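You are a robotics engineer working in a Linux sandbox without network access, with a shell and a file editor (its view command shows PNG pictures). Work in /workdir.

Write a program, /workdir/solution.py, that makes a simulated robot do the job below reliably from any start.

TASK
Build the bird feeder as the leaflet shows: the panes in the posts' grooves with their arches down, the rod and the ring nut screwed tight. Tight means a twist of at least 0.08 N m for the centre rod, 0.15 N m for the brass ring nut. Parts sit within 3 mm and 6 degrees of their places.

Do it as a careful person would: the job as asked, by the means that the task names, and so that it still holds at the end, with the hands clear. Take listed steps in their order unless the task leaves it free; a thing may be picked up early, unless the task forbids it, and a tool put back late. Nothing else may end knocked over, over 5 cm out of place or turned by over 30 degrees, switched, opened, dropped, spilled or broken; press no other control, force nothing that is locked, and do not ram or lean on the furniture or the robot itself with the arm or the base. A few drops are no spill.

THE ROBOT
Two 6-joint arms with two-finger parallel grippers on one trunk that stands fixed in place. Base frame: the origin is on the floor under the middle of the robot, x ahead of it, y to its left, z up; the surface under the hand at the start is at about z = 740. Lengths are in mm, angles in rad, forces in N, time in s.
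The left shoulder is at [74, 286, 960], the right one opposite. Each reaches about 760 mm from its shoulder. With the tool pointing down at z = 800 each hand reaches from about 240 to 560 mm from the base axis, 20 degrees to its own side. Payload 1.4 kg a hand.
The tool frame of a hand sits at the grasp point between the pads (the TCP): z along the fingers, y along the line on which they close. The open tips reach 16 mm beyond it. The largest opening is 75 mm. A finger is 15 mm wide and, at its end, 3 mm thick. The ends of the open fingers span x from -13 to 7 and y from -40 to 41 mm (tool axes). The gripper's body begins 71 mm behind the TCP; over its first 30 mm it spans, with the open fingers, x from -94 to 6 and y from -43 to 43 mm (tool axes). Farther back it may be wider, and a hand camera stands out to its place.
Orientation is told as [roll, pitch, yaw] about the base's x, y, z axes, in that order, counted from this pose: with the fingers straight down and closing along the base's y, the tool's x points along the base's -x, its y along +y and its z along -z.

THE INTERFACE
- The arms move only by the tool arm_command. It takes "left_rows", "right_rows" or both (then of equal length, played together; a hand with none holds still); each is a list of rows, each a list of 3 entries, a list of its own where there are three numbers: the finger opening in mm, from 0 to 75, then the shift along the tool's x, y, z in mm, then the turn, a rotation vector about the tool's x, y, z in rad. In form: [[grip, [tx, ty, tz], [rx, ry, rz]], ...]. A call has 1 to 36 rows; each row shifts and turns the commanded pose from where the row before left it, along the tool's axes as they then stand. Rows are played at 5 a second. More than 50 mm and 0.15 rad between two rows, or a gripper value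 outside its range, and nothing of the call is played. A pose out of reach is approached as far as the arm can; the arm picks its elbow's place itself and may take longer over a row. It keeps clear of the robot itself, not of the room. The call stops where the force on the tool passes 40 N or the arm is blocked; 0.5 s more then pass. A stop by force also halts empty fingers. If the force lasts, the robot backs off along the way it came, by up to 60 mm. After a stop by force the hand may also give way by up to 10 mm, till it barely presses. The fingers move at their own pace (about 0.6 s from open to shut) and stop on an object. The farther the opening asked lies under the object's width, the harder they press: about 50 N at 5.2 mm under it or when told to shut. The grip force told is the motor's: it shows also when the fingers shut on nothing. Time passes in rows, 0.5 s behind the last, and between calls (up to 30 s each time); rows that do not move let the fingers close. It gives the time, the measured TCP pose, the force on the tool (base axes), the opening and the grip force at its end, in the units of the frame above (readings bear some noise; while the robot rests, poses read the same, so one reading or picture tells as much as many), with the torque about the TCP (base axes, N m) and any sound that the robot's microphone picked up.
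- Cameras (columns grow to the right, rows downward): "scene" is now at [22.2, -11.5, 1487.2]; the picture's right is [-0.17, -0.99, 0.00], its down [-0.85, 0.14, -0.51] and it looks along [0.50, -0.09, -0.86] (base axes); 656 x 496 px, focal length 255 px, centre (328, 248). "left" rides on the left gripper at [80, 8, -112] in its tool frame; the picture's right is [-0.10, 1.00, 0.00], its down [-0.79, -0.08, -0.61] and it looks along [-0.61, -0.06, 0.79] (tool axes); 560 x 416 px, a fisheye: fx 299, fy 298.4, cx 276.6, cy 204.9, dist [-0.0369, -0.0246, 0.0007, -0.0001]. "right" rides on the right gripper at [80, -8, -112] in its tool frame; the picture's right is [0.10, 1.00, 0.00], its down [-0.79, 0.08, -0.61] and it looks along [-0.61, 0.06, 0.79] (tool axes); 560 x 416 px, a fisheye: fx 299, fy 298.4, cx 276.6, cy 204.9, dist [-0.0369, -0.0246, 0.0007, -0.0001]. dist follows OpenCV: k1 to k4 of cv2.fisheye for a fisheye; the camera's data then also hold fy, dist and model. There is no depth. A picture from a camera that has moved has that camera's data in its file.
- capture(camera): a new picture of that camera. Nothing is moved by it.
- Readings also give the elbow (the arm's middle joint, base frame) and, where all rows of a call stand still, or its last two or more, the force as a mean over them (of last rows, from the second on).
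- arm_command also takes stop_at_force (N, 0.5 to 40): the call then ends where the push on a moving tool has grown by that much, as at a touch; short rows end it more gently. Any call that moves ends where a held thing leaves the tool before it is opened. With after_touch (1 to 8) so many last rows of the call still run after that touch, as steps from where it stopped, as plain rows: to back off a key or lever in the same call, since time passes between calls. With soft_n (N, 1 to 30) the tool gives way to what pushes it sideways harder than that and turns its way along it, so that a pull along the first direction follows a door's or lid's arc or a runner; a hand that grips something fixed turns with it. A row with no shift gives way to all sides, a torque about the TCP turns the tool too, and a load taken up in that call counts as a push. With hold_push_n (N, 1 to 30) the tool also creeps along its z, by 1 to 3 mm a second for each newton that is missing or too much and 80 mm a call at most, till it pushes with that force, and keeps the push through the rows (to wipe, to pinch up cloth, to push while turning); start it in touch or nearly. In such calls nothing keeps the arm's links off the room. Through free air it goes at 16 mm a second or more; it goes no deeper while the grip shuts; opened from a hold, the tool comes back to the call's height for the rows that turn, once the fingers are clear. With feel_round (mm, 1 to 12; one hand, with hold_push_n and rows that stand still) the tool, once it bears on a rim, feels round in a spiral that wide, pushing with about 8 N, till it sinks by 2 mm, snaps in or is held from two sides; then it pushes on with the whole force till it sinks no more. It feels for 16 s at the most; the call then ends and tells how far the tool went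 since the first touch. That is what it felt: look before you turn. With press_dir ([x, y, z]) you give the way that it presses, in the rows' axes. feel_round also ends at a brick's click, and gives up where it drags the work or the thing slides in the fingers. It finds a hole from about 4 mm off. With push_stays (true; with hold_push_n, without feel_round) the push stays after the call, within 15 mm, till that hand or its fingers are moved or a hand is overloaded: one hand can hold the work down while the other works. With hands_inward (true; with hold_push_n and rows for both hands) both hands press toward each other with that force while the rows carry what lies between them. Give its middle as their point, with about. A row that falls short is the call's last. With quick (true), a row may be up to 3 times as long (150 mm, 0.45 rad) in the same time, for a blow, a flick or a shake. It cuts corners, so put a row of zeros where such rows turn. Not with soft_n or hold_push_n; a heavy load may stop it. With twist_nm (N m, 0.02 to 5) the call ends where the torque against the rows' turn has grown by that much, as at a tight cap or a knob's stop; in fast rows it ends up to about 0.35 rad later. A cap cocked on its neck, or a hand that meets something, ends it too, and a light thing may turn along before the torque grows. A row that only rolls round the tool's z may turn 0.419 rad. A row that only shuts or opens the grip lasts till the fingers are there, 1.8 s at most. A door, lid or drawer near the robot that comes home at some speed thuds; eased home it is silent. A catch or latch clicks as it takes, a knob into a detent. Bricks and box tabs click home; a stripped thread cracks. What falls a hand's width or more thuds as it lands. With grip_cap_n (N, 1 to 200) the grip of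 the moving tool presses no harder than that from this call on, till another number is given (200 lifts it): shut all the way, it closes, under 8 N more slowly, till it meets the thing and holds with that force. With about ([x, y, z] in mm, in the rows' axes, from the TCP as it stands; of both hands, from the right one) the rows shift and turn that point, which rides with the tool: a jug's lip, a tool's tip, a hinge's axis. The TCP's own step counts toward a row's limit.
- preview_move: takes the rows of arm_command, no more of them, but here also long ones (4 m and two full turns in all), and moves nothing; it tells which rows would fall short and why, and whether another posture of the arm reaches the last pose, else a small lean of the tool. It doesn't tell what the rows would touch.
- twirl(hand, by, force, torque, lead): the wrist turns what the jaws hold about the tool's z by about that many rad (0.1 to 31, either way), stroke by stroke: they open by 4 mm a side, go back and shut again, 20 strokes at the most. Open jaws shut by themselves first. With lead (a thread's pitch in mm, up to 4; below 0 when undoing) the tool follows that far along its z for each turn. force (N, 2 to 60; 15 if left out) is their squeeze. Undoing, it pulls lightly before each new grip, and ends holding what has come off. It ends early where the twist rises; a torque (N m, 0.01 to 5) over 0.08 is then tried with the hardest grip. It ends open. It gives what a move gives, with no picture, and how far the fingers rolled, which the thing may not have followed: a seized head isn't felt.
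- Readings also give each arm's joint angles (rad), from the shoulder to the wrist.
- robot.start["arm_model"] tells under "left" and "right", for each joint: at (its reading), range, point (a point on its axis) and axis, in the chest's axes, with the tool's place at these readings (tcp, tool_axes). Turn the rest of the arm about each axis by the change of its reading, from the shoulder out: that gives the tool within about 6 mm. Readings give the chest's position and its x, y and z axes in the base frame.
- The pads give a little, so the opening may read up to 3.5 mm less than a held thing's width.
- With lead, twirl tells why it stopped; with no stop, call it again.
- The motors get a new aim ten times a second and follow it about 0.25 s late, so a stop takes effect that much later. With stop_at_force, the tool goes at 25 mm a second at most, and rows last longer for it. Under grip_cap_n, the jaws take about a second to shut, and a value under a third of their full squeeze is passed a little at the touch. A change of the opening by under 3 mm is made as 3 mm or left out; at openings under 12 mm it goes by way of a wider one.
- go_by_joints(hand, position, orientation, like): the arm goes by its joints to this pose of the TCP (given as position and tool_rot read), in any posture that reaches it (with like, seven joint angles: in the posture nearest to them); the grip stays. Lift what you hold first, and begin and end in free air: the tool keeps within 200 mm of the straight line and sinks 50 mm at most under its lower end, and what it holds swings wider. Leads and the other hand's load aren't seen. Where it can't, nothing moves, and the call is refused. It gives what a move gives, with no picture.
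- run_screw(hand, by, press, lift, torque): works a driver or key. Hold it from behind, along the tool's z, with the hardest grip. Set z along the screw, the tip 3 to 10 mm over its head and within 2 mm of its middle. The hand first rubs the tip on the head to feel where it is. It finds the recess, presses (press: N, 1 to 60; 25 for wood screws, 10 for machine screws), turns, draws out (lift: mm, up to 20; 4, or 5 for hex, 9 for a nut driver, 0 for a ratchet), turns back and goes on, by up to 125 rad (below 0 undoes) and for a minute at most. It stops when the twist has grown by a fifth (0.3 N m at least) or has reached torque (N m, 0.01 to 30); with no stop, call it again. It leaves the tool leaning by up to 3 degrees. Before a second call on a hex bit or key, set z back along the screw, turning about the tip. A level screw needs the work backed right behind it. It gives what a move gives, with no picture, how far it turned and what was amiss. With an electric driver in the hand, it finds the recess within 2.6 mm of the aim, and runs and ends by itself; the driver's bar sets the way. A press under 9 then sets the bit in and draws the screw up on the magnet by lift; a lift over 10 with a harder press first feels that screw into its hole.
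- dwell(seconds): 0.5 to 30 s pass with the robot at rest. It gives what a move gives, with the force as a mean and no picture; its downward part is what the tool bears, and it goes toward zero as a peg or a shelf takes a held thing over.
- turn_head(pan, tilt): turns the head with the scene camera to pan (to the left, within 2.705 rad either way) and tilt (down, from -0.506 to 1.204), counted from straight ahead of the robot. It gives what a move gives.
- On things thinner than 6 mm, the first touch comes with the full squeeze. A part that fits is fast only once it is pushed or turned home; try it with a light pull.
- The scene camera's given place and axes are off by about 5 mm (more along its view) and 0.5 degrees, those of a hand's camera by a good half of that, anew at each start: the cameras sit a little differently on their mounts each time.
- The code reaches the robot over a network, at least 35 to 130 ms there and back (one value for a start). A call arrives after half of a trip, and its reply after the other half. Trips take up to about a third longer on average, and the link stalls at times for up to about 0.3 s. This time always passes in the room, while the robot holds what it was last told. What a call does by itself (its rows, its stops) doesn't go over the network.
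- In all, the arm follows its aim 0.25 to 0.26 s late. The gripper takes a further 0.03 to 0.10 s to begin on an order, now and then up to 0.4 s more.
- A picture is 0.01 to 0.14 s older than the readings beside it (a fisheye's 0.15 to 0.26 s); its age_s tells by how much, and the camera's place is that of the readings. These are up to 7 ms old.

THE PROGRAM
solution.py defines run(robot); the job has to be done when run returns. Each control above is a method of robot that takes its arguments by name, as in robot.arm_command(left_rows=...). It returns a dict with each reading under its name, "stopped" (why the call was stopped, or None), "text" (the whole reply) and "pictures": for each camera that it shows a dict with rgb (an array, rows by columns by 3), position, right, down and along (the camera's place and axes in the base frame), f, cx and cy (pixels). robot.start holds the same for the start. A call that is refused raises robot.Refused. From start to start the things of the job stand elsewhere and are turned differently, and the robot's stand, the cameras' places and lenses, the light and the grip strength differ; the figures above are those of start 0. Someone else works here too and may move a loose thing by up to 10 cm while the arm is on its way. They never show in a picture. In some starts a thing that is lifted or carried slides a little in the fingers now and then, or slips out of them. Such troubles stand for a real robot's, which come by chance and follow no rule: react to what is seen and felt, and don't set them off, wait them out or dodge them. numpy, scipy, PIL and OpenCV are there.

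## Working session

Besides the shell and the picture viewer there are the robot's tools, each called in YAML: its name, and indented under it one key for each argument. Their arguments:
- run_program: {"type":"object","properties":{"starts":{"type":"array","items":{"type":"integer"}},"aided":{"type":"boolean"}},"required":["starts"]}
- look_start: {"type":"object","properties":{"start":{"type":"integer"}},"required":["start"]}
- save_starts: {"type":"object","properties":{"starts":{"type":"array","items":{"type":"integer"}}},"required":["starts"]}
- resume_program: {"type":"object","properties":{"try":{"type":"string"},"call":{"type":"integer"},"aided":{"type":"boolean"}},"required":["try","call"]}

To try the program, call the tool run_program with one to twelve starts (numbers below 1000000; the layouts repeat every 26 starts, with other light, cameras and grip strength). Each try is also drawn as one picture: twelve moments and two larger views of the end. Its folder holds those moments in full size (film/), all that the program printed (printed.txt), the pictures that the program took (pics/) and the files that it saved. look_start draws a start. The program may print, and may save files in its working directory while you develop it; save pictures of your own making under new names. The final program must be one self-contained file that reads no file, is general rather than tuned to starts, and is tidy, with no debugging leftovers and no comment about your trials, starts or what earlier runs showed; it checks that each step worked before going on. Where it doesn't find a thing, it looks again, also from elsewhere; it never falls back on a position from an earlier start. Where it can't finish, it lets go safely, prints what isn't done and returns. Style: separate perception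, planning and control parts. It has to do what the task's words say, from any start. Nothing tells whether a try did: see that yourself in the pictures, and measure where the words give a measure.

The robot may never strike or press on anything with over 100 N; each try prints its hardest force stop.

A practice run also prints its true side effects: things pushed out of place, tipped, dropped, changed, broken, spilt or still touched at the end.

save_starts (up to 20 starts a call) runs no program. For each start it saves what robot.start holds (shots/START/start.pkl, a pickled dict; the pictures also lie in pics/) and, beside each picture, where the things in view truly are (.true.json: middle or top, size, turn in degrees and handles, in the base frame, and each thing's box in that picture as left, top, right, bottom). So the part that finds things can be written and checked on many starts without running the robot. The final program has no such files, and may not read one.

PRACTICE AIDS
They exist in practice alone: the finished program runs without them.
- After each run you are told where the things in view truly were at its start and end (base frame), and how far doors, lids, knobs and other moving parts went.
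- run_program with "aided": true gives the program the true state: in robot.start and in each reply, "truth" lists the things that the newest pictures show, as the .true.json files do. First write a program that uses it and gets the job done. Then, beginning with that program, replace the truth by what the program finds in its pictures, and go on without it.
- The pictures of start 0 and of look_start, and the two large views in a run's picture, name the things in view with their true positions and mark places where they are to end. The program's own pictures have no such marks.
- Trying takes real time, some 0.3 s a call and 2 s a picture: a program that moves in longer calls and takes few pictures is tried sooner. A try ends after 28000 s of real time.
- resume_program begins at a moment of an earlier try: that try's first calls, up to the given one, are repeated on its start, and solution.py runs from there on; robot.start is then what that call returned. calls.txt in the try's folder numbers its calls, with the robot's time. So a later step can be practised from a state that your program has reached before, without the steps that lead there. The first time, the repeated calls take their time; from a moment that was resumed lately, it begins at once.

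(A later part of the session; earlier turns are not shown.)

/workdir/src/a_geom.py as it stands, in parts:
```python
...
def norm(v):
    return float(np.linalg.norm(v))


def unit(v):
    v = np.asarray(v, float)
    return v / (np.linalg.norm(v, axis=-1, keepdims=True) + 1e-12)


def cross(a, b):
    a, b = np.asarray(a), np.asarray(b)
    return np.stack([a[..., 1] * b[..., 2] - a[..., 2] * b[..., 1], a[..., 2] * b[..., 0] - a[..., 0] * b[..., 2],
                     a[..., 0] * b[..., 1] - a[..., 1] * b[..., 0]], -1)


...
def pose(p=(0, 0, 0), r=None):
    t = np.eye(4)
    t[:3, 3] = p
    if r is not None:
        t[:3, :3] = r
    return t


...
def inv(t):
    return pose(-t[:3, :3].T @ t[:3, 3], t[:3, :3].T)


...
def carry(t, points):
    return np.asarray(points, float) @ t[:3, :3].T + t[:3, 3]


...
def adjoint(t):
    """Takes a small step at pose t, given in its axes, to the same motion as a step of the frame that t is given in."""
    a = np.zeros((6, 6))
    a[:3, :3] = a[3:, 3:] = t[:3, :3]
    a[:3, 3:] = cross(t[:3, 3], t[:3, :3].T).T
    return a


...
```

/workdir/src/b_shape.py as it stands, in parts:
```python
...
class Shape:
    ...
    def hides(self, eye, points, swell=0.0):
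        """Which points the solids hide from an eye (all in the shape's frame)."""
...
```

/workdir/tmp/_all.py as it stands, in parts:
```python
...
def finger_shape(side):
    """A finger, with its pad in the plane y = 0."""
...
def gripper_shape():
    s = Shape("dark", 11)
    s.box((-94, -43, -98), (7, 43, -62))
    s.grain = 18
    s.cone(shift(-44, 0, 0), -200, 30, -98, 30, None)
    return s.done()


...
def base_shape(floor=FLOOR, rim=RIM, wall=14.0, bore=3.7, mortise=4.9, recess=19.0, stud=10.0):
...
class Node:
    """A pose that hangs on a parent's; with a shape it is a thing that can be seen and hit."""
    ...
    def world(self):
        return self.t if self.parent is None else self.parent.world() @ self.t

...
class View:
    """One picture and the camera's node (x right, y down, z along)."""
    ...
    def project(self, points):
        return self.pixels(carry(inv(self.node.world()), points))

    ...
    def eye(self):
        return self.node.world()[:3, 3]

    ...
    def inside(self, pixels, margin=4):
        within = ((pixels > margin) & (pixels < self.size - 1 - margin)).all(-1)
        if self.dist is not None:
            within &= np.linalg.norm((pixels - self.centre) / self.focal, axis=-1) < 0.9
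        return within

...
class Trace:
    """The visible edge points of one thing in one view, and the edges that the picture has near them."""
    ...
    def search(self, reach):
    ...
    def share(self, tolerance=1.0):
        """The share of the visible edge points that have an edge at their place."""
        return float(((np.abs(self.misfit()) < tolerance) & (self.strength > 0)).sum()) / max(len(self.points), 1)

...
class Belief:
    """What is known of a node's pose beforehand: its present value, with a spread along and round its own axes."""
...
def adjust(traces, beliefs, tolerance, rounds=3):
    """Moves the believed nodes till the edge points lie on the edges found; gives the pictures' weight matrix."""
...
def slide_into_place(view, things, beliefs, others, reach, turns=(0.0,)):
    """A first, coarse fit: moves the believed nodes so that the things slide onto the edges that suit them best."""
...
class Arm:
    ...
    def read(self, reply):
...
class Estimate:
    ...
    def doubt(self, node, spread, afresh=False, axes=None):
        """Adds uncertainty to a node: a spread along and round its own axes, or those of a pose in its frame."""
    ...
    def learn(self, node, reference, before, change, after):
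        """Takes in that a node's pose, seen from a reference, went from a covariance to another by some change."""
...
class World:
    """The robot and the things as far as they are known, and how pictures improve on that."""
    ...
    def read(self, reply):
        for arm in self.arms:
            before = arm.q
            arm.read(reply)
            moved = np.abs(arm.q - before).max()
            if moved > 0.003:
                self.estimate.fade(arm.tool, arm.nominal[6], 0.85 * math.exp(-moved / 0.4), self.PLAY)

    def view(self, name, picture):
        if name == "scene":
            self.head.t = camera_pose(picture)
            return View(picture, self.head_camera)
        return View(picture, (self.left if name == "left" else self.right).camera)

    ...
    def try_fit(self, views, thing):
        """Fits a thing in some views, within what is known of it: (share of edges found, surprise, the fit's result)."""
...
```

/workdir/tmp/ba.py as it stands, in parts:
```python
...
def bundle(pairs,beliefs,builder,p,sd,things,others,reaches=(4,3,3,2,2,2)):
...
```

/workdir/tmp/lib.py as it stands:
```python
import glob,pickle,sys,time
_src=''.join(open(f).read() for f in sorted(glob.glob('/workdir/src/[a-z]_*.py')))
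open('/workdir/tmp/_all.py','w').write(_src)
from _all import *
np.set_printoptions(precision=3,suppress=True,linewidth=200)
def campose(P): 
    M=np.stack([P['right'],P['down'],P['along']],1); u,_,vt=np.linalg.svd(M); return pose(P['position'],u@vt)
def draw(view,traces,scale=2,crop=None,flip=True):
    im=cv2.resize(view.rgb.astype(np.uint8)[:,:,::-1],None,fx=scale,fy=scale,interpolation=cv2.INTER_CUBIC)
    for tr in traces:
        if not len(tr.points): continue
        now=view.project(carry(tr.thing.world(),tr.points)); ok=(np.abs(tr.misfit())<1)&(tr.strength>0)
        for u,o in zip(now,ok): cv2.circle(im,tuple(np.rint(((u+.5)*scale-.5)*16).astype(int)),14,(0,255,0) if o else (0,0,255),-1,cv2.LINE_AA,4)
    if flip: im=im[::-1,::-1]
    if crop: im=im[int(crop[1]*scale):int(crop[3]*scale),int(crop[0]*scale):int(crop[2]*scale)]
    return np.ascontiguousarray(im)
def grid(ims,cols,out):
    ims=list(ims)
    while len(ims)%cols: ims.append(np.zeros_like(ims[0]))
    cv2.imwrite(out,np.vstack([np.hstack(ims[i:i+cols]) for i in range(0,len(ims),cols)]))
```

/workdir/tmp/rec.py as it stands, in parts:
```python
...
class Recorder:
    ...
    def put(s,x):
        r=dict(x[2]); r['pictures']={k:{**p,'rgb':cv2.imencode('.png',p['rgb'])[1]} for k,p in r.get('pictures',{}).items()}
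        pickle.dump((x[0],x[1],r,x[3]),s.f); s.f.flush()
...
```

run_program:
  starts: [1,8,0]

```text
start 1: the program ran to its end; ended at 278 s after 117 calls; force stops 0; side effects: none; picture: runs/008_start1/film.png
truly, at the start (base frame, mm): feeder base middle [413.0, 183.0, 759.0], turned 0.0 degrees; seed cone middle [665.0, -224.0, 759.0], turned -14.0 degrees; grooved post middle [416.0, -166.0, 806.0], turned 90.0 degrees; feeder pane middle [414.0, -264.0, 793.0], turned -90.0 degrees; green perch middle [305.0, -29.0, 745.0], turned -133.0 degrees; grooved post middle [462.0, -166.0, 806.0], turned 90.0 degrees; feeder pane middle [454.0, -264.0, 793.0], turned -90.0 degrees; green perch middle [671.0, -7.0, 745.0], turned 70.0 degrees; grooved post middle [508.0, -166.0, 806.0], turned 90.0 degrees; feeder pane middle [494.0, -264.0, 793.0], turned -90.0 degrees; green perch middle [657.0, 110.0, 745.0], turned -16.0 degrees; grooved post middle [554.0, -166.0, 806.0], turned 90.0 degrees; feeder pane middle [534.0, -264.0, 793.0], turned -90.0 degrees; green perch middle [344.0, -161.0, 745.0], turned 71.0 degrees; top frame middle [354.0, 378.0, 746.0], turned 70.0 degrees; blue water cup middle [676.0, 174.0, 757.0], turned -79.0 degrees
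truly, at the end (base frame, mm): feeder base middle [413.0, 183.0, 759.0], turned 0.0 degrees; seed cone middle [665.0, -224.0, 759.0], turned -14.0 degrees; grooved post middle [416.0, -166.0, 806.0], turned 90.0 degrees; feeder pane middle [414.0, -264.0, 793.0], turned -90.0 degrees; green perch middle [305.0, -29.0, 745.0], turned -133.0 degrees; grooved post middle [462.0, -166.0, 806.0], turned 90.0 degrees; feeder pane middle [454.0, -264.0, 793.0], turned -90.0 degrees; green perch middle [671.0, -7.0, 745.0], turned 70.0 degrees; grooved post middle [508.0, -166.0, 806.0], turned 90.0 degrees; feeder pane middle [494.0, -264.0, 793.0], turned -90.0 degrees; green perch middle [657.0, 110.0, 745.0], turned -16.0 degrees; grooved post middle [554.0, -166.0, 806.0], turned 90.0 degrees; feeder pane middle [534.0, -264.0, 793.0], turned -90.0 degrees; green perch middle [344.0, -161.0, 745.0], turned 71.0 degrees; top frame middle [354.0, 378.0, 746.0], turned 70.0 degrees; blue water cup middle [676.0, 174.0, 757.0], turned -79.0 degrees
True True True True post_rack 0.82 [ 484. -162.  740.] -0.03; pane_rack 0.77 [ 474. -261.  740.] 0.0; base 0.9 [407. 185. 740.] 0.0; block 0.92 [482. -58. 740.] 0.0; frame 0.83 [349. 378. 740.] 1.23; rod_block 0.81 [ 421. -364.  740.] -0.05; roof 0.93 [374. 628. 740.] 0.56; cone 0.77 [ 661. -217.  740.] 0.0; perch 0.81 [ 342. -157.  756.] 1.25; perch 0.79 [310. -32. 746.] -2.35; perch 0.76 [655. 124. 746.] -0.28; perch 0.75 [659.   0. 746.] 1.23; cup 0.84 [672. 180. 740.] 0.0; cup 0.75 [503. 346. 740.] 0.0; washer 0.88 [524. 443. 740.] 0.0; nut 0.67 [548. 578. 752.] -0.33; base True
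left 0.94 2.2 [ 4.98  0.14 -2.19  0.02 -0.04 -0.01]
left 0.88 2.2 [-1.67 -5.87  1.36 -0.01 -0.01 -0.  ]
left 0.97 3.7 [-1.14 -0.84 -0.54  0.   -0.    0.  ]
left 0.79 14.9 [ 0.42  1.25  0.66 -0.   -0.    0.01]
left 0.85 4.5 [ 0.28 -0.05  0.21  0.   -0.    0.  ]
left 0.68 13.8 [-1.3  -1.87  1.77 -0.01 -0.   -0.01]
washer0 no place to look from for the left arm
nut0 no place to look from for the left arm
cup0 no place to look from for the left arm
left 0.93 11.6 [-0.4  -1.07 -0.01 -0.    0.   -0.01]
left 0.88 10.5 [-0.58  0.73  0.17  0.    0.01  0.  ]
right 0.86 0.8 [ 7.23  1.78  6.91  0.01 -0.03  0.02]
right 0.9 2.8 [ 1.43 -1.2   1.04 -0.    0.   -0.  ]
right 0.96 9.3 [ 1.89 -0.77 -0.21  0.01 -0.   -0.  ]
right 0.72 5.8 [-1.1   0.6   0.88  0.    0.    0.  ]
right 0.81 3.5 [-0.48 -1.05  0.01  0.   -0.   -0.  ]
right 0.86 14.1 [ 1.72  0.5   0.91  0.01 -0.   -0.  ]
post0 no place to look from for the right arm
pane0 no place to look from for the right arm
pane2 no place to look from for the right arm
rod_block0 no place to look from for the right arm
cone0 no place to look from for the right arm
perch1 no place to look from for the right arm
perch2 no place to look from for the right arm
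perch3 no place to look from for the right arm
right 0.86 8.4 [-0.71  0.89 -0.13 -0.   -0.    0.  ]
right 0.89 3.8 [-0.47  0.48 -0.49 -0.   -0.    0.  ]
calls 117 sim 278.0 wait 206.33599400520325 cpu 10.032451056

start 8: the program ran to its end; ended at 392 s after 158 calls; force stops 0; side effects: none; picture: runs/008_start8/film.png
truly, at the start (base frame, mm): feeder base middle [431.0, -68.0, 759.0], turned -174.0 degrees; seed cone middle [316.0, -578.0, 759.0], turned 11.0 degrees; grooved post middle [416.0, -366.0, 806.0], turned 90.0 degrees; feeder pane middle [414.0, -464.0, 793.0], turned -90.0 degrees; green perch middle [421.0, -262.0, 764.0], turned -90.0 degrees; grooved post middle [462.0, -366.0, 806.0], turned 90.0 degrees; feeder pane middle [454.0, -464.0, 793.0], turned -90.0 degrees; green perch middle [324.0, -437.0, 745.0], turned 32.0 degrees; grooved post middle [508.0, -366.0, 806.0], turned 90.0 degrees; feeder pane middle [494.0, -464.0, 793.0], turned -90.0 degrees; green perch middle [650.0, -188.0, 745.0], turned 35.0 degrees; grooved post middle [554.0, -366.0, 806.0], turned 90.0 degrees; feeder pane middle [534.0, -464.0, 793.0], turned -90.0 degrees; green perch middle [342.0, -283.0, 745.0], turned 105.0 degrees; top frame middle [463.0, 133.0, 746.0], turned -75.0 degrees; blue water cup middle [570.0, 254.0, 757.0], turned 99.0 degrees
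truly, at the end (base frame, mm): feeder base middle [431.0, -68.0, 759.0], turned -174.0 degrees; seed cone middle [316.0, -578.0, 759.0], turned 11.0 degrees; grooved post middle [416.0, -366.0, 806.0], turned 90.0 degrees; feeder pane middle [417.0, -465.0, 793.0], turned -90.0 degrees; green perch middle [421.0, -262.0, 764.0], turned -90.0 degrees; grooved post middle [462.0, -366.0, 806.0], turned 90.0 degrees; feeder pane middle [454.0, -464.0, 793.0], turned -90.0 degrees; green perch middle [324.0, -437.0, 745.0], turned 32.0 degrees; grooved post middle [508.0, -366.0, 806.0], turned 90.0 degrees; feeder pane middle [494.0, -464.0, 793.0], turned -90.0 degrees; green perch middle [650.0, -188.0, 745.0], turned 35.0 degrees; grooved post middle [554.0, -366.0, 806.0], turned 90.0 degrees; feeder pane middle [534.0, -464.0, 793.0], turned -90.0 degrees; green perch middle [342.0, -283.0, 745.0], turned 105.0 degrees; top frame middle [463.0, 133.0, 746.0], turned -75.0 degrees; blue water cup middle [570.0, 254.0, 757.0], turned 99.0 degrees
True True True True post_rack 0.72 [ 498. -362.  740.] 0.03; pane_rack 0.79 [ 487. -462.  740.] 0.03; base 0.95 [441. -63. 740.] 0.11; block 0.84 [ 497. -257.  740.] -0.03; frame 0.89 [469. 138. 740.] 0.3; rod_block 0.87 [ 434. -566.  740.] 0.0; roof 0.93 [432. 401. 740.] 0.3; cone 0.76 [ 326. -573.  740.] 0.0; perch 0.79 [ 329. -428.  756.] 0.58; perch 0.79 [ 432. -260.  756.] 1.58; perch 0.76 [ 344. -284.  746.] 1.87; perch 0.74 [ 659. -174.  746.] 0.63; cup 0.76 [578. 263. 740.] 0.0; cup 0.74 [592. 176. 740.] 0.0; washer 0.86 [674.  11. 740.] 0.0; nut 0.62 [345. 204. 752.] -0.68; base True
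left 0.96 5.8 [ -8.33 -14.18  10.18  -0.06   0.01   0.02]
left 0.0 0.0 [0. 0. 0. 0. 0. 0.]
left 0.97 2.3 [-1.36 -0.3   2.19  0.    0.    0.  ]
left 0.7 8.6 [ 1.61  0.4   1.02 -0.   -0.    0.01]
left 0.63 7.9 [-1.05  1.13  0.73 -0.    0.01 -0.  ]
left 0.89 12.8 [-1.13 -0.49 -0.31 -0.01 -0.   -0.  ]
washer0 no place to look from for the left arm
left 0.93 24.3 [-1.57 -1.03  0.94 -0.    0.   -0.01]
left 0.77 17.1 [ 1.01  1.71  0.44 -0.    0.    0.  ]
right 0.96 5.8 [ 5.95  1.87  3.5  -0.02 -0.05  0.08]
right 0.85 7.5 [-4.17 -2.   -0.32 -0.01  0.03 -0.01]
right 0.97 9.2 [-1.08 -3.19 -1.18 -0.    0.   -0.01]
right 0.8 6.1 [-0.14 -0.99  0.86  0.   -0.   -0.  ]
right 0.85 4.7 [-0.5   1.02  0.81  0.    0.    0.  ]
right 0.71 8.6 [-0.35  0.16  0.71 -0.01 -0.   -0.  ]
post0 no place to look from for the right arm
pane2 no place to look from for the right arm
rod_block0 no place to look from for the right arm
cone0 no clear way for the right arm
perch3 no place to look from for the right arm
right 0.92 10.0 [-0.03  1.21  0.06  0.    0.    0.01]
right 0.87 2.9 [ 0.38 -0.59  0.04  0.   -0.   -0.  ]
calls 158 sim 392.0 wait 291.9176163673401 cpu 15.676380429

start 0: the program ran to its end; ended at 297 s after 116 calls; force stops 0; side effects: none; picture: runs/008_start0/film.png
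truly, at the start (base frame, mm): feeder base middle [517.0, 55.0, 759.0], turned -100.0 degrees; seed cone middle [285.0, -484.0, 759.0], turned 143.0 degrees; grooved post middle [416.0, -266.0, 806.0], turned 90.0 degrees; feeder pane middle [414.0, -364.0, 793.0], turned -90.0 degrees; green perch middle [686.0, -289.0, 745.0], turned 102.0 degrees; grooved post middle [462.0, -266.0, 806.0], turned 90.0 degrees; feeder pane middle [454.0, -364.0, 793.0], turned -90.0 degrees; green perch middle [231.0, -294.0, 745.0], turned 18.0 degrees; grooved post middle [508.0, -266.0, 806.0], turned 90.0 degrees; feeder pane middle [494.0, -364.0, 793.0], turned -90.0 degrees; green perch middle [690.0, -180.0, 745.0], turned 140.0 degrees; grooved post middle [554.0, -266.0, 806.0], turned 90.0 degrees; feeder pane middle [534.0, -364.0, 793.0], turned -90.0 degrees; green perch middle [294.0, -57.0, 745.0], turned -169.0 degrees; top frame middle [324.0, 230.0, 746.0], turned 100.0 degrees; blue water cup middle [692.0, 36.0, 757.0], turned -84.0 degrees
truly, at the end (base frame, mm): feeder base middle [517.0, 55.0, 759.0], turned -100.0 degrees; seed cone middle [285.0, -484.0, 759.0], turned 143.0 degrees; grooved post middle [416.0, -266.0, 806.0], turned 90.0 degrees; feeder pane middle [414.0, -364.0, 793.0], turned -90.0 degrees; green perch middle [686.0, -289.0, 745.0], turned 102.0 degrees; grooved post middle [462.0, -266.0, 806.0], turned 90.0 degrees; feeder pane middle [454.0, -364.0, 793.0], turned -90.0 degrees; green perch middle [231.0, -294.0, 745.0], turned 18.0 degrees; grooved post middle [508.0, -266.0, 806.0], turned 90.0 degrees; feeder pane middle [494.0, -364.0, 793.0], turned -90.0 degrees; green perch middle [690.0, -180.0, 745.0], turned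 140.0 degrees; grooved post middle [554.0, -266.0, 806.0], turned 90.0 degrees; feeder pane middle [534.0, -364.0, 793.0], turned -90.0 degrees; green perch middle [294.0, -57.0, 745.0], turned -169.0 degrees; top frame middle [324.0, 230.0, 746.0], turned 100.0 degrees; blue water cup middle [692.0, 36.0, 757.0], turned -84.0 degrees
True True True True post_rack 0.79 [ 483. -266.  740.] -0.03; pane_rack 0.76 [ 474. -368.  740.] 0.03; base 0.94 [520.  58. 740.] 1.4; block 0.93 [ 485. -160.  740.] -0.03; frame 0.88 [326. 236. 740.] 0.2; rod_block 0.89 [ 418. -467.  740.] -0.07; roof 0.93 [477. 523. 740.] 0.17; cone 0.8 [ 282. -485.  740.] 0.0; perch 0.78 [293. -62. 746.] -2.98; perch 0.75 [ 687. -185.  746.] 2.45; perch 0.73 [ 674. -284.  756.] 1.8; perch 0.66 [411. 571. 756.] 0.2; cup 0.85 [699.  39. 740.] 0.0; cup 0.69 [302.  72. 740.] 0.0; washer 0.86 [584. 267. 740.] 0.0; nut 0.54 [619. 389. 752.] 1.82; base True
left 0.95 1.7 [-0.74  6.52 -0.87  0.02  0.02 -0.03]
left 0.74 1.3 [-1.07  0.66  3.17 -0.   -0.    0.  ]
left 0.83 8.1 [ 3.03  0.28 -0.42  0.   -0.01  0.  ]
left 0.73 7.3 [-1.64 -0.61  0.48 -0.    0.   -0.  ]
left 0.75 2.0 [-0.22 -0.94 -0.33 -0.   -0.   -0.  ]
left 0.77 9.9 [ 1.07  1.14 -0.17  0.   -0.    0.  ]
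washer0 no place to look from for the left arm
nut0 no place to look from for the left arm
cup0 no place to look from for the left arm
cup1 no place to look from for the left arm
left 0.88 8.0 [-0.61 -0.55 -0.06 -0.    0.   -0.  ]
left 0.73 3.0 [-0.2  -0.4   0.76 -0.    0.   -0.  ]
right 0.86 5.3 [ 9.73  2.85 12.17 -0.01 -0.04 -0.02]
right 0.91 1.8 [ 2.29  1.56  1.15  0.01 -0.01 -0.  ]
right 0.94 4.4 [-0.57 -0.92  0.25  0.   -0.   -0.  ]
right 0.64 2.0 [-0.58  0.67  0.33 -0.   -0.    0.  ]
right 0.74 19.1 [-2.19 -0.83  1.2  -0.   -0.   -0.  ]
right 0.91 2.5 [ 0.77  0.03 -0.12 -0.   -0.   -0.  ]
post0 no place to look from for the right arm
pane0 no place to look from for the right arm
pane2 no place to look from for the right arm
rod_block0 no place to look from for the right arm
perch1 no place to look from for the right arm
perch2 no place to look from for the right arm
perch3 no place to look from for the right arm
right 0.63 4.8 [ 0.16 -0.94  0.43  0.   -0.   -0.  ]
right 0.89 20.9 [-0.4  -1.73 -0.14  0.   -0.01 -0.  ]
calls 116 sim 296.8 wait 223.08627271652222 cpu 12.11430139
```

```bash
cd /workdir/tmp && cat >> lib.py <<'E'
def load(path):
    out=[]
    with open(path if path.endswith('pkl') else f'/workdir/runs/{path}/log.pkl','rb') as f:
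        while True:
            try: x=pickle.load(f)
            except EOFError: break
            for p in x[2].get('pictures',{}).values(): p['rgb']=cv2.imdecode(p['rgb'],1)
            out.append(x)
    return out
E
cat > t6.py <<'E'
from lib import *
import sys
L=load(sys.argv[1]); tags=sys.argv[2].split(',')
ims=[]
for n,kw,r,tag in L:
    if n=='capture' and tag in tags:
        im=np.ascontiguousarray(r['pictures'][kw['camera']]['rgb'][::-1,::-1,::-1]); cv2.putText(im,tag,(5,15),0,.5,(255,255,255)); ims.append(im[130:,80:480])
grid(ims,4,'a.png')
E
python3 - <<'E'
from lib import *
import collections
for r in ('008_start0','008_start1','008_start8'): print(collections.Counter(t for n,kw,_,t in load(r) if n=='capture'))
E
python3 t6.py 008_start8 post0,post2,pane0,rod0,block0,nut0
```

```text
Counter({'cal': 16, 'roof0': 6, 'frame0': 6, 'post0': 5, 'block0': 5, 'cone0': 5, 'post2': 4, 'rod0': 4, 'perch0': 3, 'scene': 1, 'rod_block0': 1})
Counter({'cal': 16, 'roof0': 6, 'frame0': 6, 'post0': 5, 'block0': 5, 'post2': 4, 'rod0': 4, 'cup1': 3, 'perch0': 3, 'nut0': 2, 'scene': 1, 'perch1': 1})
Counter({'cal': 16, 'nut0': 8, 'roof0': 6, 'frame0': 6, 'pane0': 6, 'post0': 5, 'block0': 5, 'post2': 4, 'rod0': 4, 'cup0': 3, 'cup1': 3, 'perch0': 3, 'perch1': 3, 'perch2': 3, 'scene': 1, 'rod_block0': 1})
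```

View /workdir/tmp/a.png

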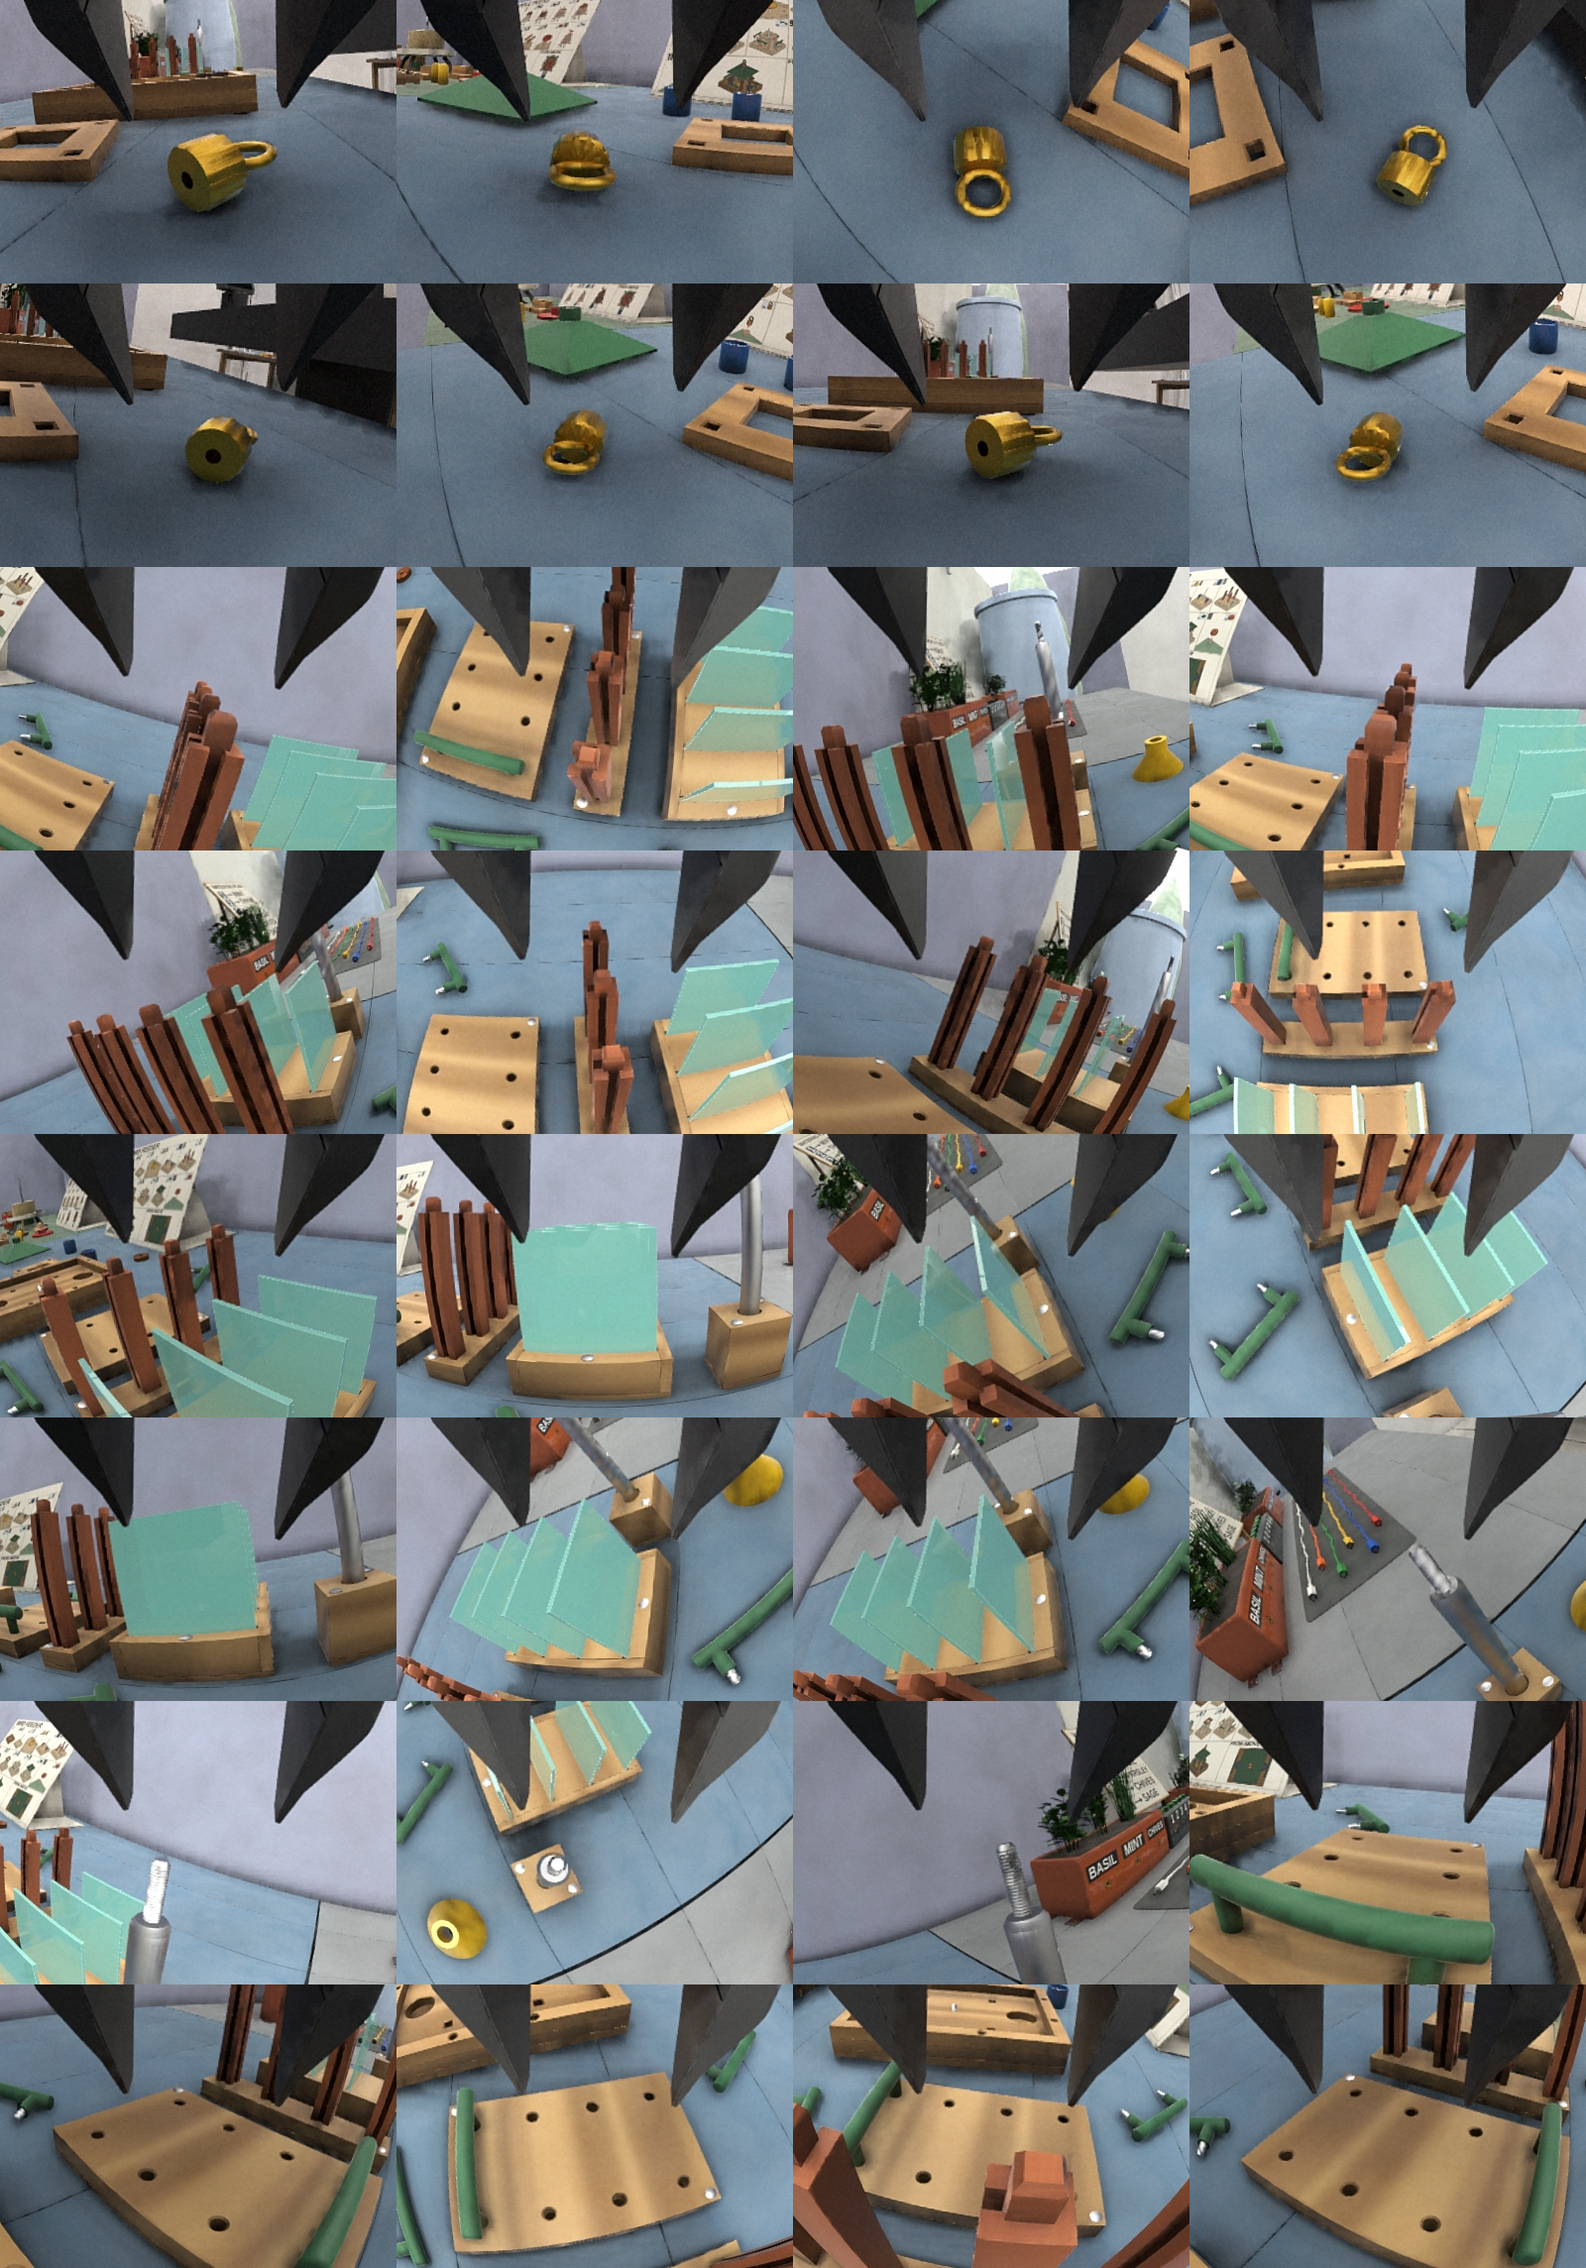

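```bash
cd /workdir/tmp && cat > cal.py <<'E'
from ba import *
import os,inspect
def views(run):
    """views with poses from the final calibration"""
    L=load(run); T=pickle.load(open(f'../runs/{run}/things.pkl','rb')); W=World(L[0][2]); E=W.estimate
    base=Node(T['base'][0],None,base_shape(),'base'); W.things.append(base); E.doubt(base,(3,3,.05,1e-4,1e-4,.01)); rec=[]; last=L[0][2]
    for n,kw,r,tag in L[1:]:
        if n!='capture': W.read(r); last=r; continue
        c=kw['camera']; v=W.view(c,r['pictures'][c])
        if c=='scene': continue
        sh,su,res=W.try_fit([v],base); ok=sh>.5 and su<40
        if ok: E.learn(*res)
        rec.append((tag,c,r['pictures'][c],last))
    out=[]
    for tag,c,P,last in rec:
        W.read(last); a=W.left if c=='left' else W.right
        v=View(P,Node(a.camera.world())); v.tag=tag; v.hand=c; v.blinds=[Node(n.world(),None,n.shape) for n in [a.tool]+a.fingers]; out.append(v)
    T['base']=[base.world()]
    return out,T
def cached(run):
    f=f'cache_{run}.pkl'
    if not os.path.exists(f):
        V,T=views(run); pickle.dump(([(v.tag,v.hand,v.node.t,v.rgb.astype(np.uint8),v.focal,v.centre,v.dist,[b.t for b in v.blinds]) for v in V],T),open(f,'wb'))
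    R,T=pickle.load(open(f,'rb')); V=[]; sh=[gripper_shape(),finger_shape(1),finger_shape(-1)]
    for tag,hand,t,rgb,f,c,d,bl in R:
        v=View(dict(rgb=rgb,f=f[0],fy=f[1],cx=c[0],cy=c[1],dist=d,model='fisheye'),Node(t)); v.tag=tag; v.hand=hand; v.blinds=[Node(b,None,s) for b,s in zip(bl,sh)]; V.append(v)
    return V,T
def crop(v,traces,point,half=60,scale=3):
    c=v.project(point); im=draw(v,traces,scale,flip=False); M=np.float32([[1,0,(half-c[0])*scale],[0,1,(half-c[1])*scale]]).round()
    return np.ascontiguousarray(cv2.warpAffine(im,M,(2*half*scale,)*2)[::-1,::-1])
def defaults(b): return {k:v.default for k,v in inspect.signature(b).parameters.items() if isinstance(v.default,float)}
def refine(builder,items,sd=1.5,p=None,spread=(10,10,.05,1e-4,1e-4,.1),half=60,scale=3,cols=5,out='a.png',fixed=(),extra=lambda v:[],coarse=True,reaches=(6,5,4,3,3,2,2,2),at=None,most=15):
    """items: [(pose, views)]"""
    p={**defaults(builder),**(p or {})}; S=builder(**p); things=[]; pairs=[]; B=[]; VB={}
    for t,vs in items:
        th=Node(t.copy(),None,S); things.append(th); ax=adjoint(inv(t)@pose(carry(t,S.middle)))*np.array(spread); b=Belief(th,ax@ax.T+1e-10*np.eye(6)); B.append(b)
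        if coarse:
            v=min(vs,key=lambda v:unit(carry(t,S.middle)-v.eye())[2]); slide_into_place(v,[th],[b],v.blinds+[th],25,np.linspace(-.09,.09,7))
            for r in (8,6,4):
                trs=[Trace(v,th,v.blinds+[th]+extra(v)) for v in vs]; [x.search(r) for x in trs]; adjust(trs,[b],1.2*r)
        for v in vs:
            pairs.append((v,th)); v.me=th
            if id(v) not in VB: VB[id(v)]=Belief(v.node,(.7,.7,.5,.002,.002,.002))
    sds={k:(0 if k in fixed else sd) for k in p}
    tr=bundle(pairs,B+list(VB.values()),lambda q:builder(**q),p,sds,things,lambda v:v.blinds+[th for vv,th in pairs if vv is v]+extra(v),reaches)
    print('shares',np.array([t.share() for t in tr]).round(2))
    sel=np.unique(np.linspace(0,len(tr)-1,min(most,len(tr))).astype(int))
    grid([crop(tr[i].view,[t for t in tr if t.view is tr[i].view],carry(tr[i].thing.world(),S.middle if at is None else at),half,scale) for i in sel],cols,out)
    return things,p
RUNS=['008_start0','008_start1','008_start8']
D={r:cached(r) for r in RUNS}
def tagged(r,*tags): return [v for v in D[r][0] if v.tag in tags]
E
cat > t7.py <<'E'
from cal import *
print('frame'); refine(frame_shape,[(D[r][1]['frame'][0],tagged(r,'frame0')) for r in RUNS],half=130,scale=1,cols=6,out='a.png',most=6)
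print('roof'); refine(roof_shape,[(D[r][1]['roof'][0],tagged(r,'roof0')) for r in RUNS],sd=4,half=130,scale=2,cols=3,out='b.png',most=6,reaches=(12,10,8,6,5,4,3,3,2,2))
print('block'); th,_=refine(perch_block_shape,[(D[r][1]['block'][0],tagged(r,'block0')) for r in RUNS],half=130,scale=1,cols=6,out='c.png',most=6); print([t.t[:3,3] for t in th])
print('base'); refine(base_shape,[(D[r][1]['base'][0],tagged(r,'cal')) for r in RUNS],coarse=False,half=200,scale=2,cols=2,out='d.png',most=4,reaches=(3,3,2,2))
a,b,c=[cv2.imread(x+'.png') for x in 'abc']; cv2.imwrite('a.png',np.vstack([a,b,c]))
E
python3 t7.py
```

```text
frame
half=58.0±0.02, inner=29.94±0.02, high=11.64±0.16, mortise=4.74±0.01 rms 0.62
shares [0.92 0.85 0.89 0.95 0.97 0.89 0.84 0.94 0.9  0.84 0.91 0.92 0.83 0.89 0.83 0.78 0.95 0.78]
roof
half=76.2±0.15, eave=9.52±0.22, top=13.3±3.54, ridge=42.5±1.87, neck=11.76±0.06, high=53.84±0.16, bore=5.34±0.12 rms 0.61
shares [0.22 0.18 0.43 0.41 0.47 0.27 0.41 0.33 0.45 0.5  0.24 0.6  0.52 0.71 0.82 0.39 0.24 0.48]
block
long=84.85±0.06, wide=55.01±0.04, high=17.05±0.19, apart=42.99±0.04, bore=4.14±0.02 rms 0.52
shares [0.91 0.87 0.87 0.91 0.98 0.9  0.96 0.94 0.74 0.89 0.37 0.41 0.42 0.32 0.34]
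[array([ 478.523, -169.826,  740.   ]), array([478.94 , -57.312, 740.001]), array([ 503.988, -258.463,  740.   ])]
base
floor=24.52±0.1, rim=38.96±0.1, wall=14.05±0.01, bore=3.94±0.01, mortise=4.7±0.01, recess=18.79±0.01, stud=10.0±1.5 rms 0.51
shares [0.95 0.81 0.85 0.87 0.84 0.75 0.89 0.85 0.92 0.96 0.95 0.76 0.81 0.87 0.75 0.92 0.98 0.91 0.97 0.88 0.93 0.84 0.91 0.91 0.87 0.91 0.97 0.83 0.85 0.91 0.92 0.92 0.96 0.   0.98 0.77 0.72 0.87 0.88
 0.84 0.96 0.89 0.96 0.87 0.9  0.83 0.94 0.92]
```

View /workdir/tmp/a.png

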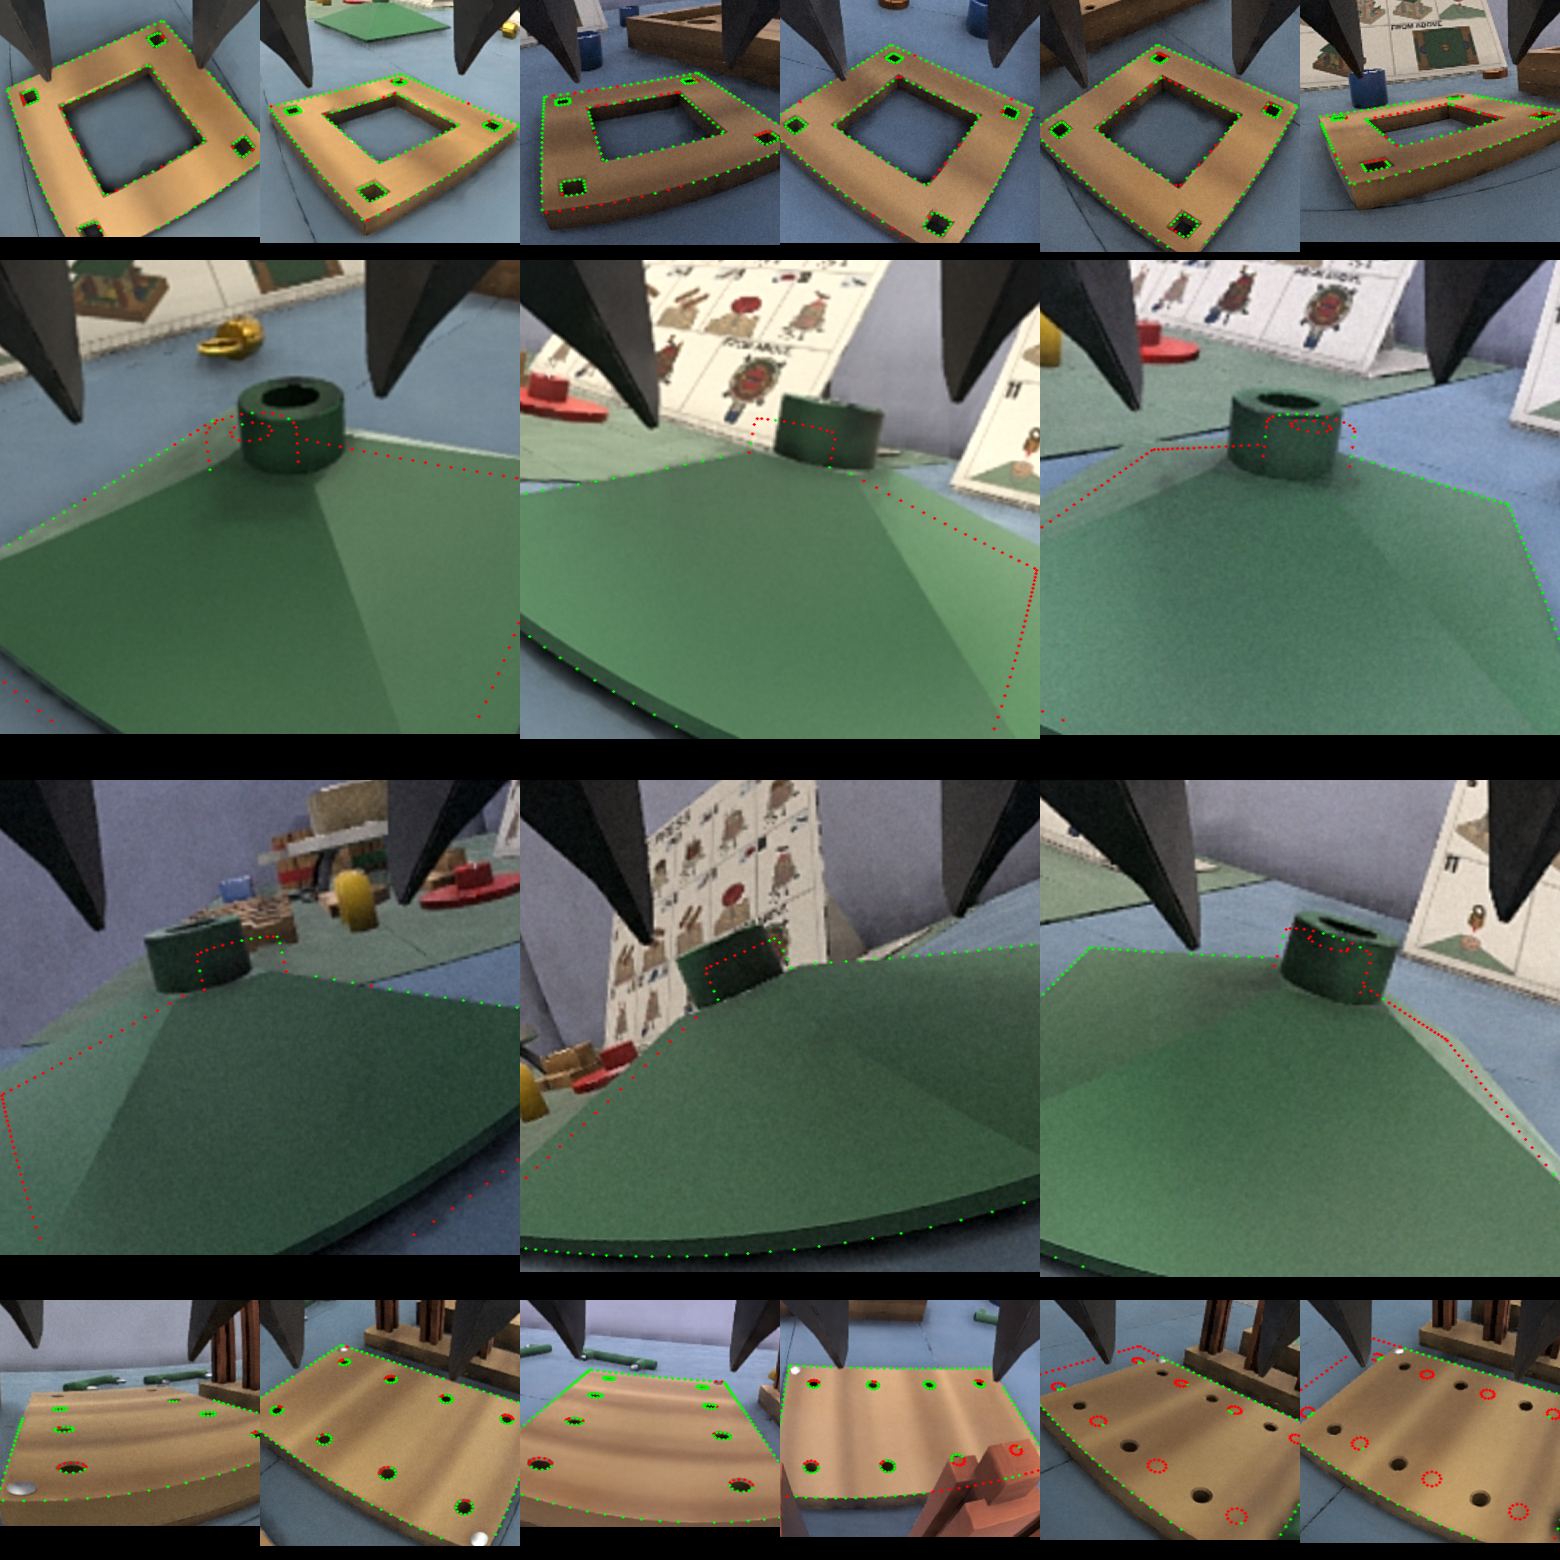

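```bash
cd /workdir/tmp && cat > t8.py <<'E'
from cal import *
def pin(v,point,up,mm=24,px=300):
    """pinhole crop looking at a point"""
    e=v.eye(); z=unit(point-e); x=unit(cross(z,up)); y=cross(z,x); g=np.linspace(-mm/2,mm/2,px); A,B=np.meshgrid(g,g)
    P=point+A[...,None]*x+B[...,None]*y
    return cv2.remap(v.rgb.astype(np.uint8),v.project(P).astype(np.float32),None,cv2.INTER_CUBIC)[:,:,::-1].copy()
if __name__=='__main__':
    ims=[]
    for loc in ((45,45,25),(35,83,39),(0,0,30),(82,0,25)):
        c=[]
        for r in RUNS:
            t=D[r][1]['base'][0]
            for v in tagged(r,'cal'):
                for s in (1,-1):
                    p=carry(t,np.multiply(loc,(s,s,1)))
                    if v.inside(v.project(p),20) and not any(b.shape.hides(carry(inv(b.t),v.eye()),carry(inv(b.t),p[None]),5)[0] for b in v.blinds) and unit(p-v.eye())[2]<-.45: c.append((norm(p-v.eye()),v,p))
        c.sort(key=first); ims+=[pin(v,p,Z,50 if loc[0]==82 else 24) for _,v,p in c[:10:2]]
    grid(ims,5,'a.png')
E
python3 t8.py
```

```text
(no output)
```

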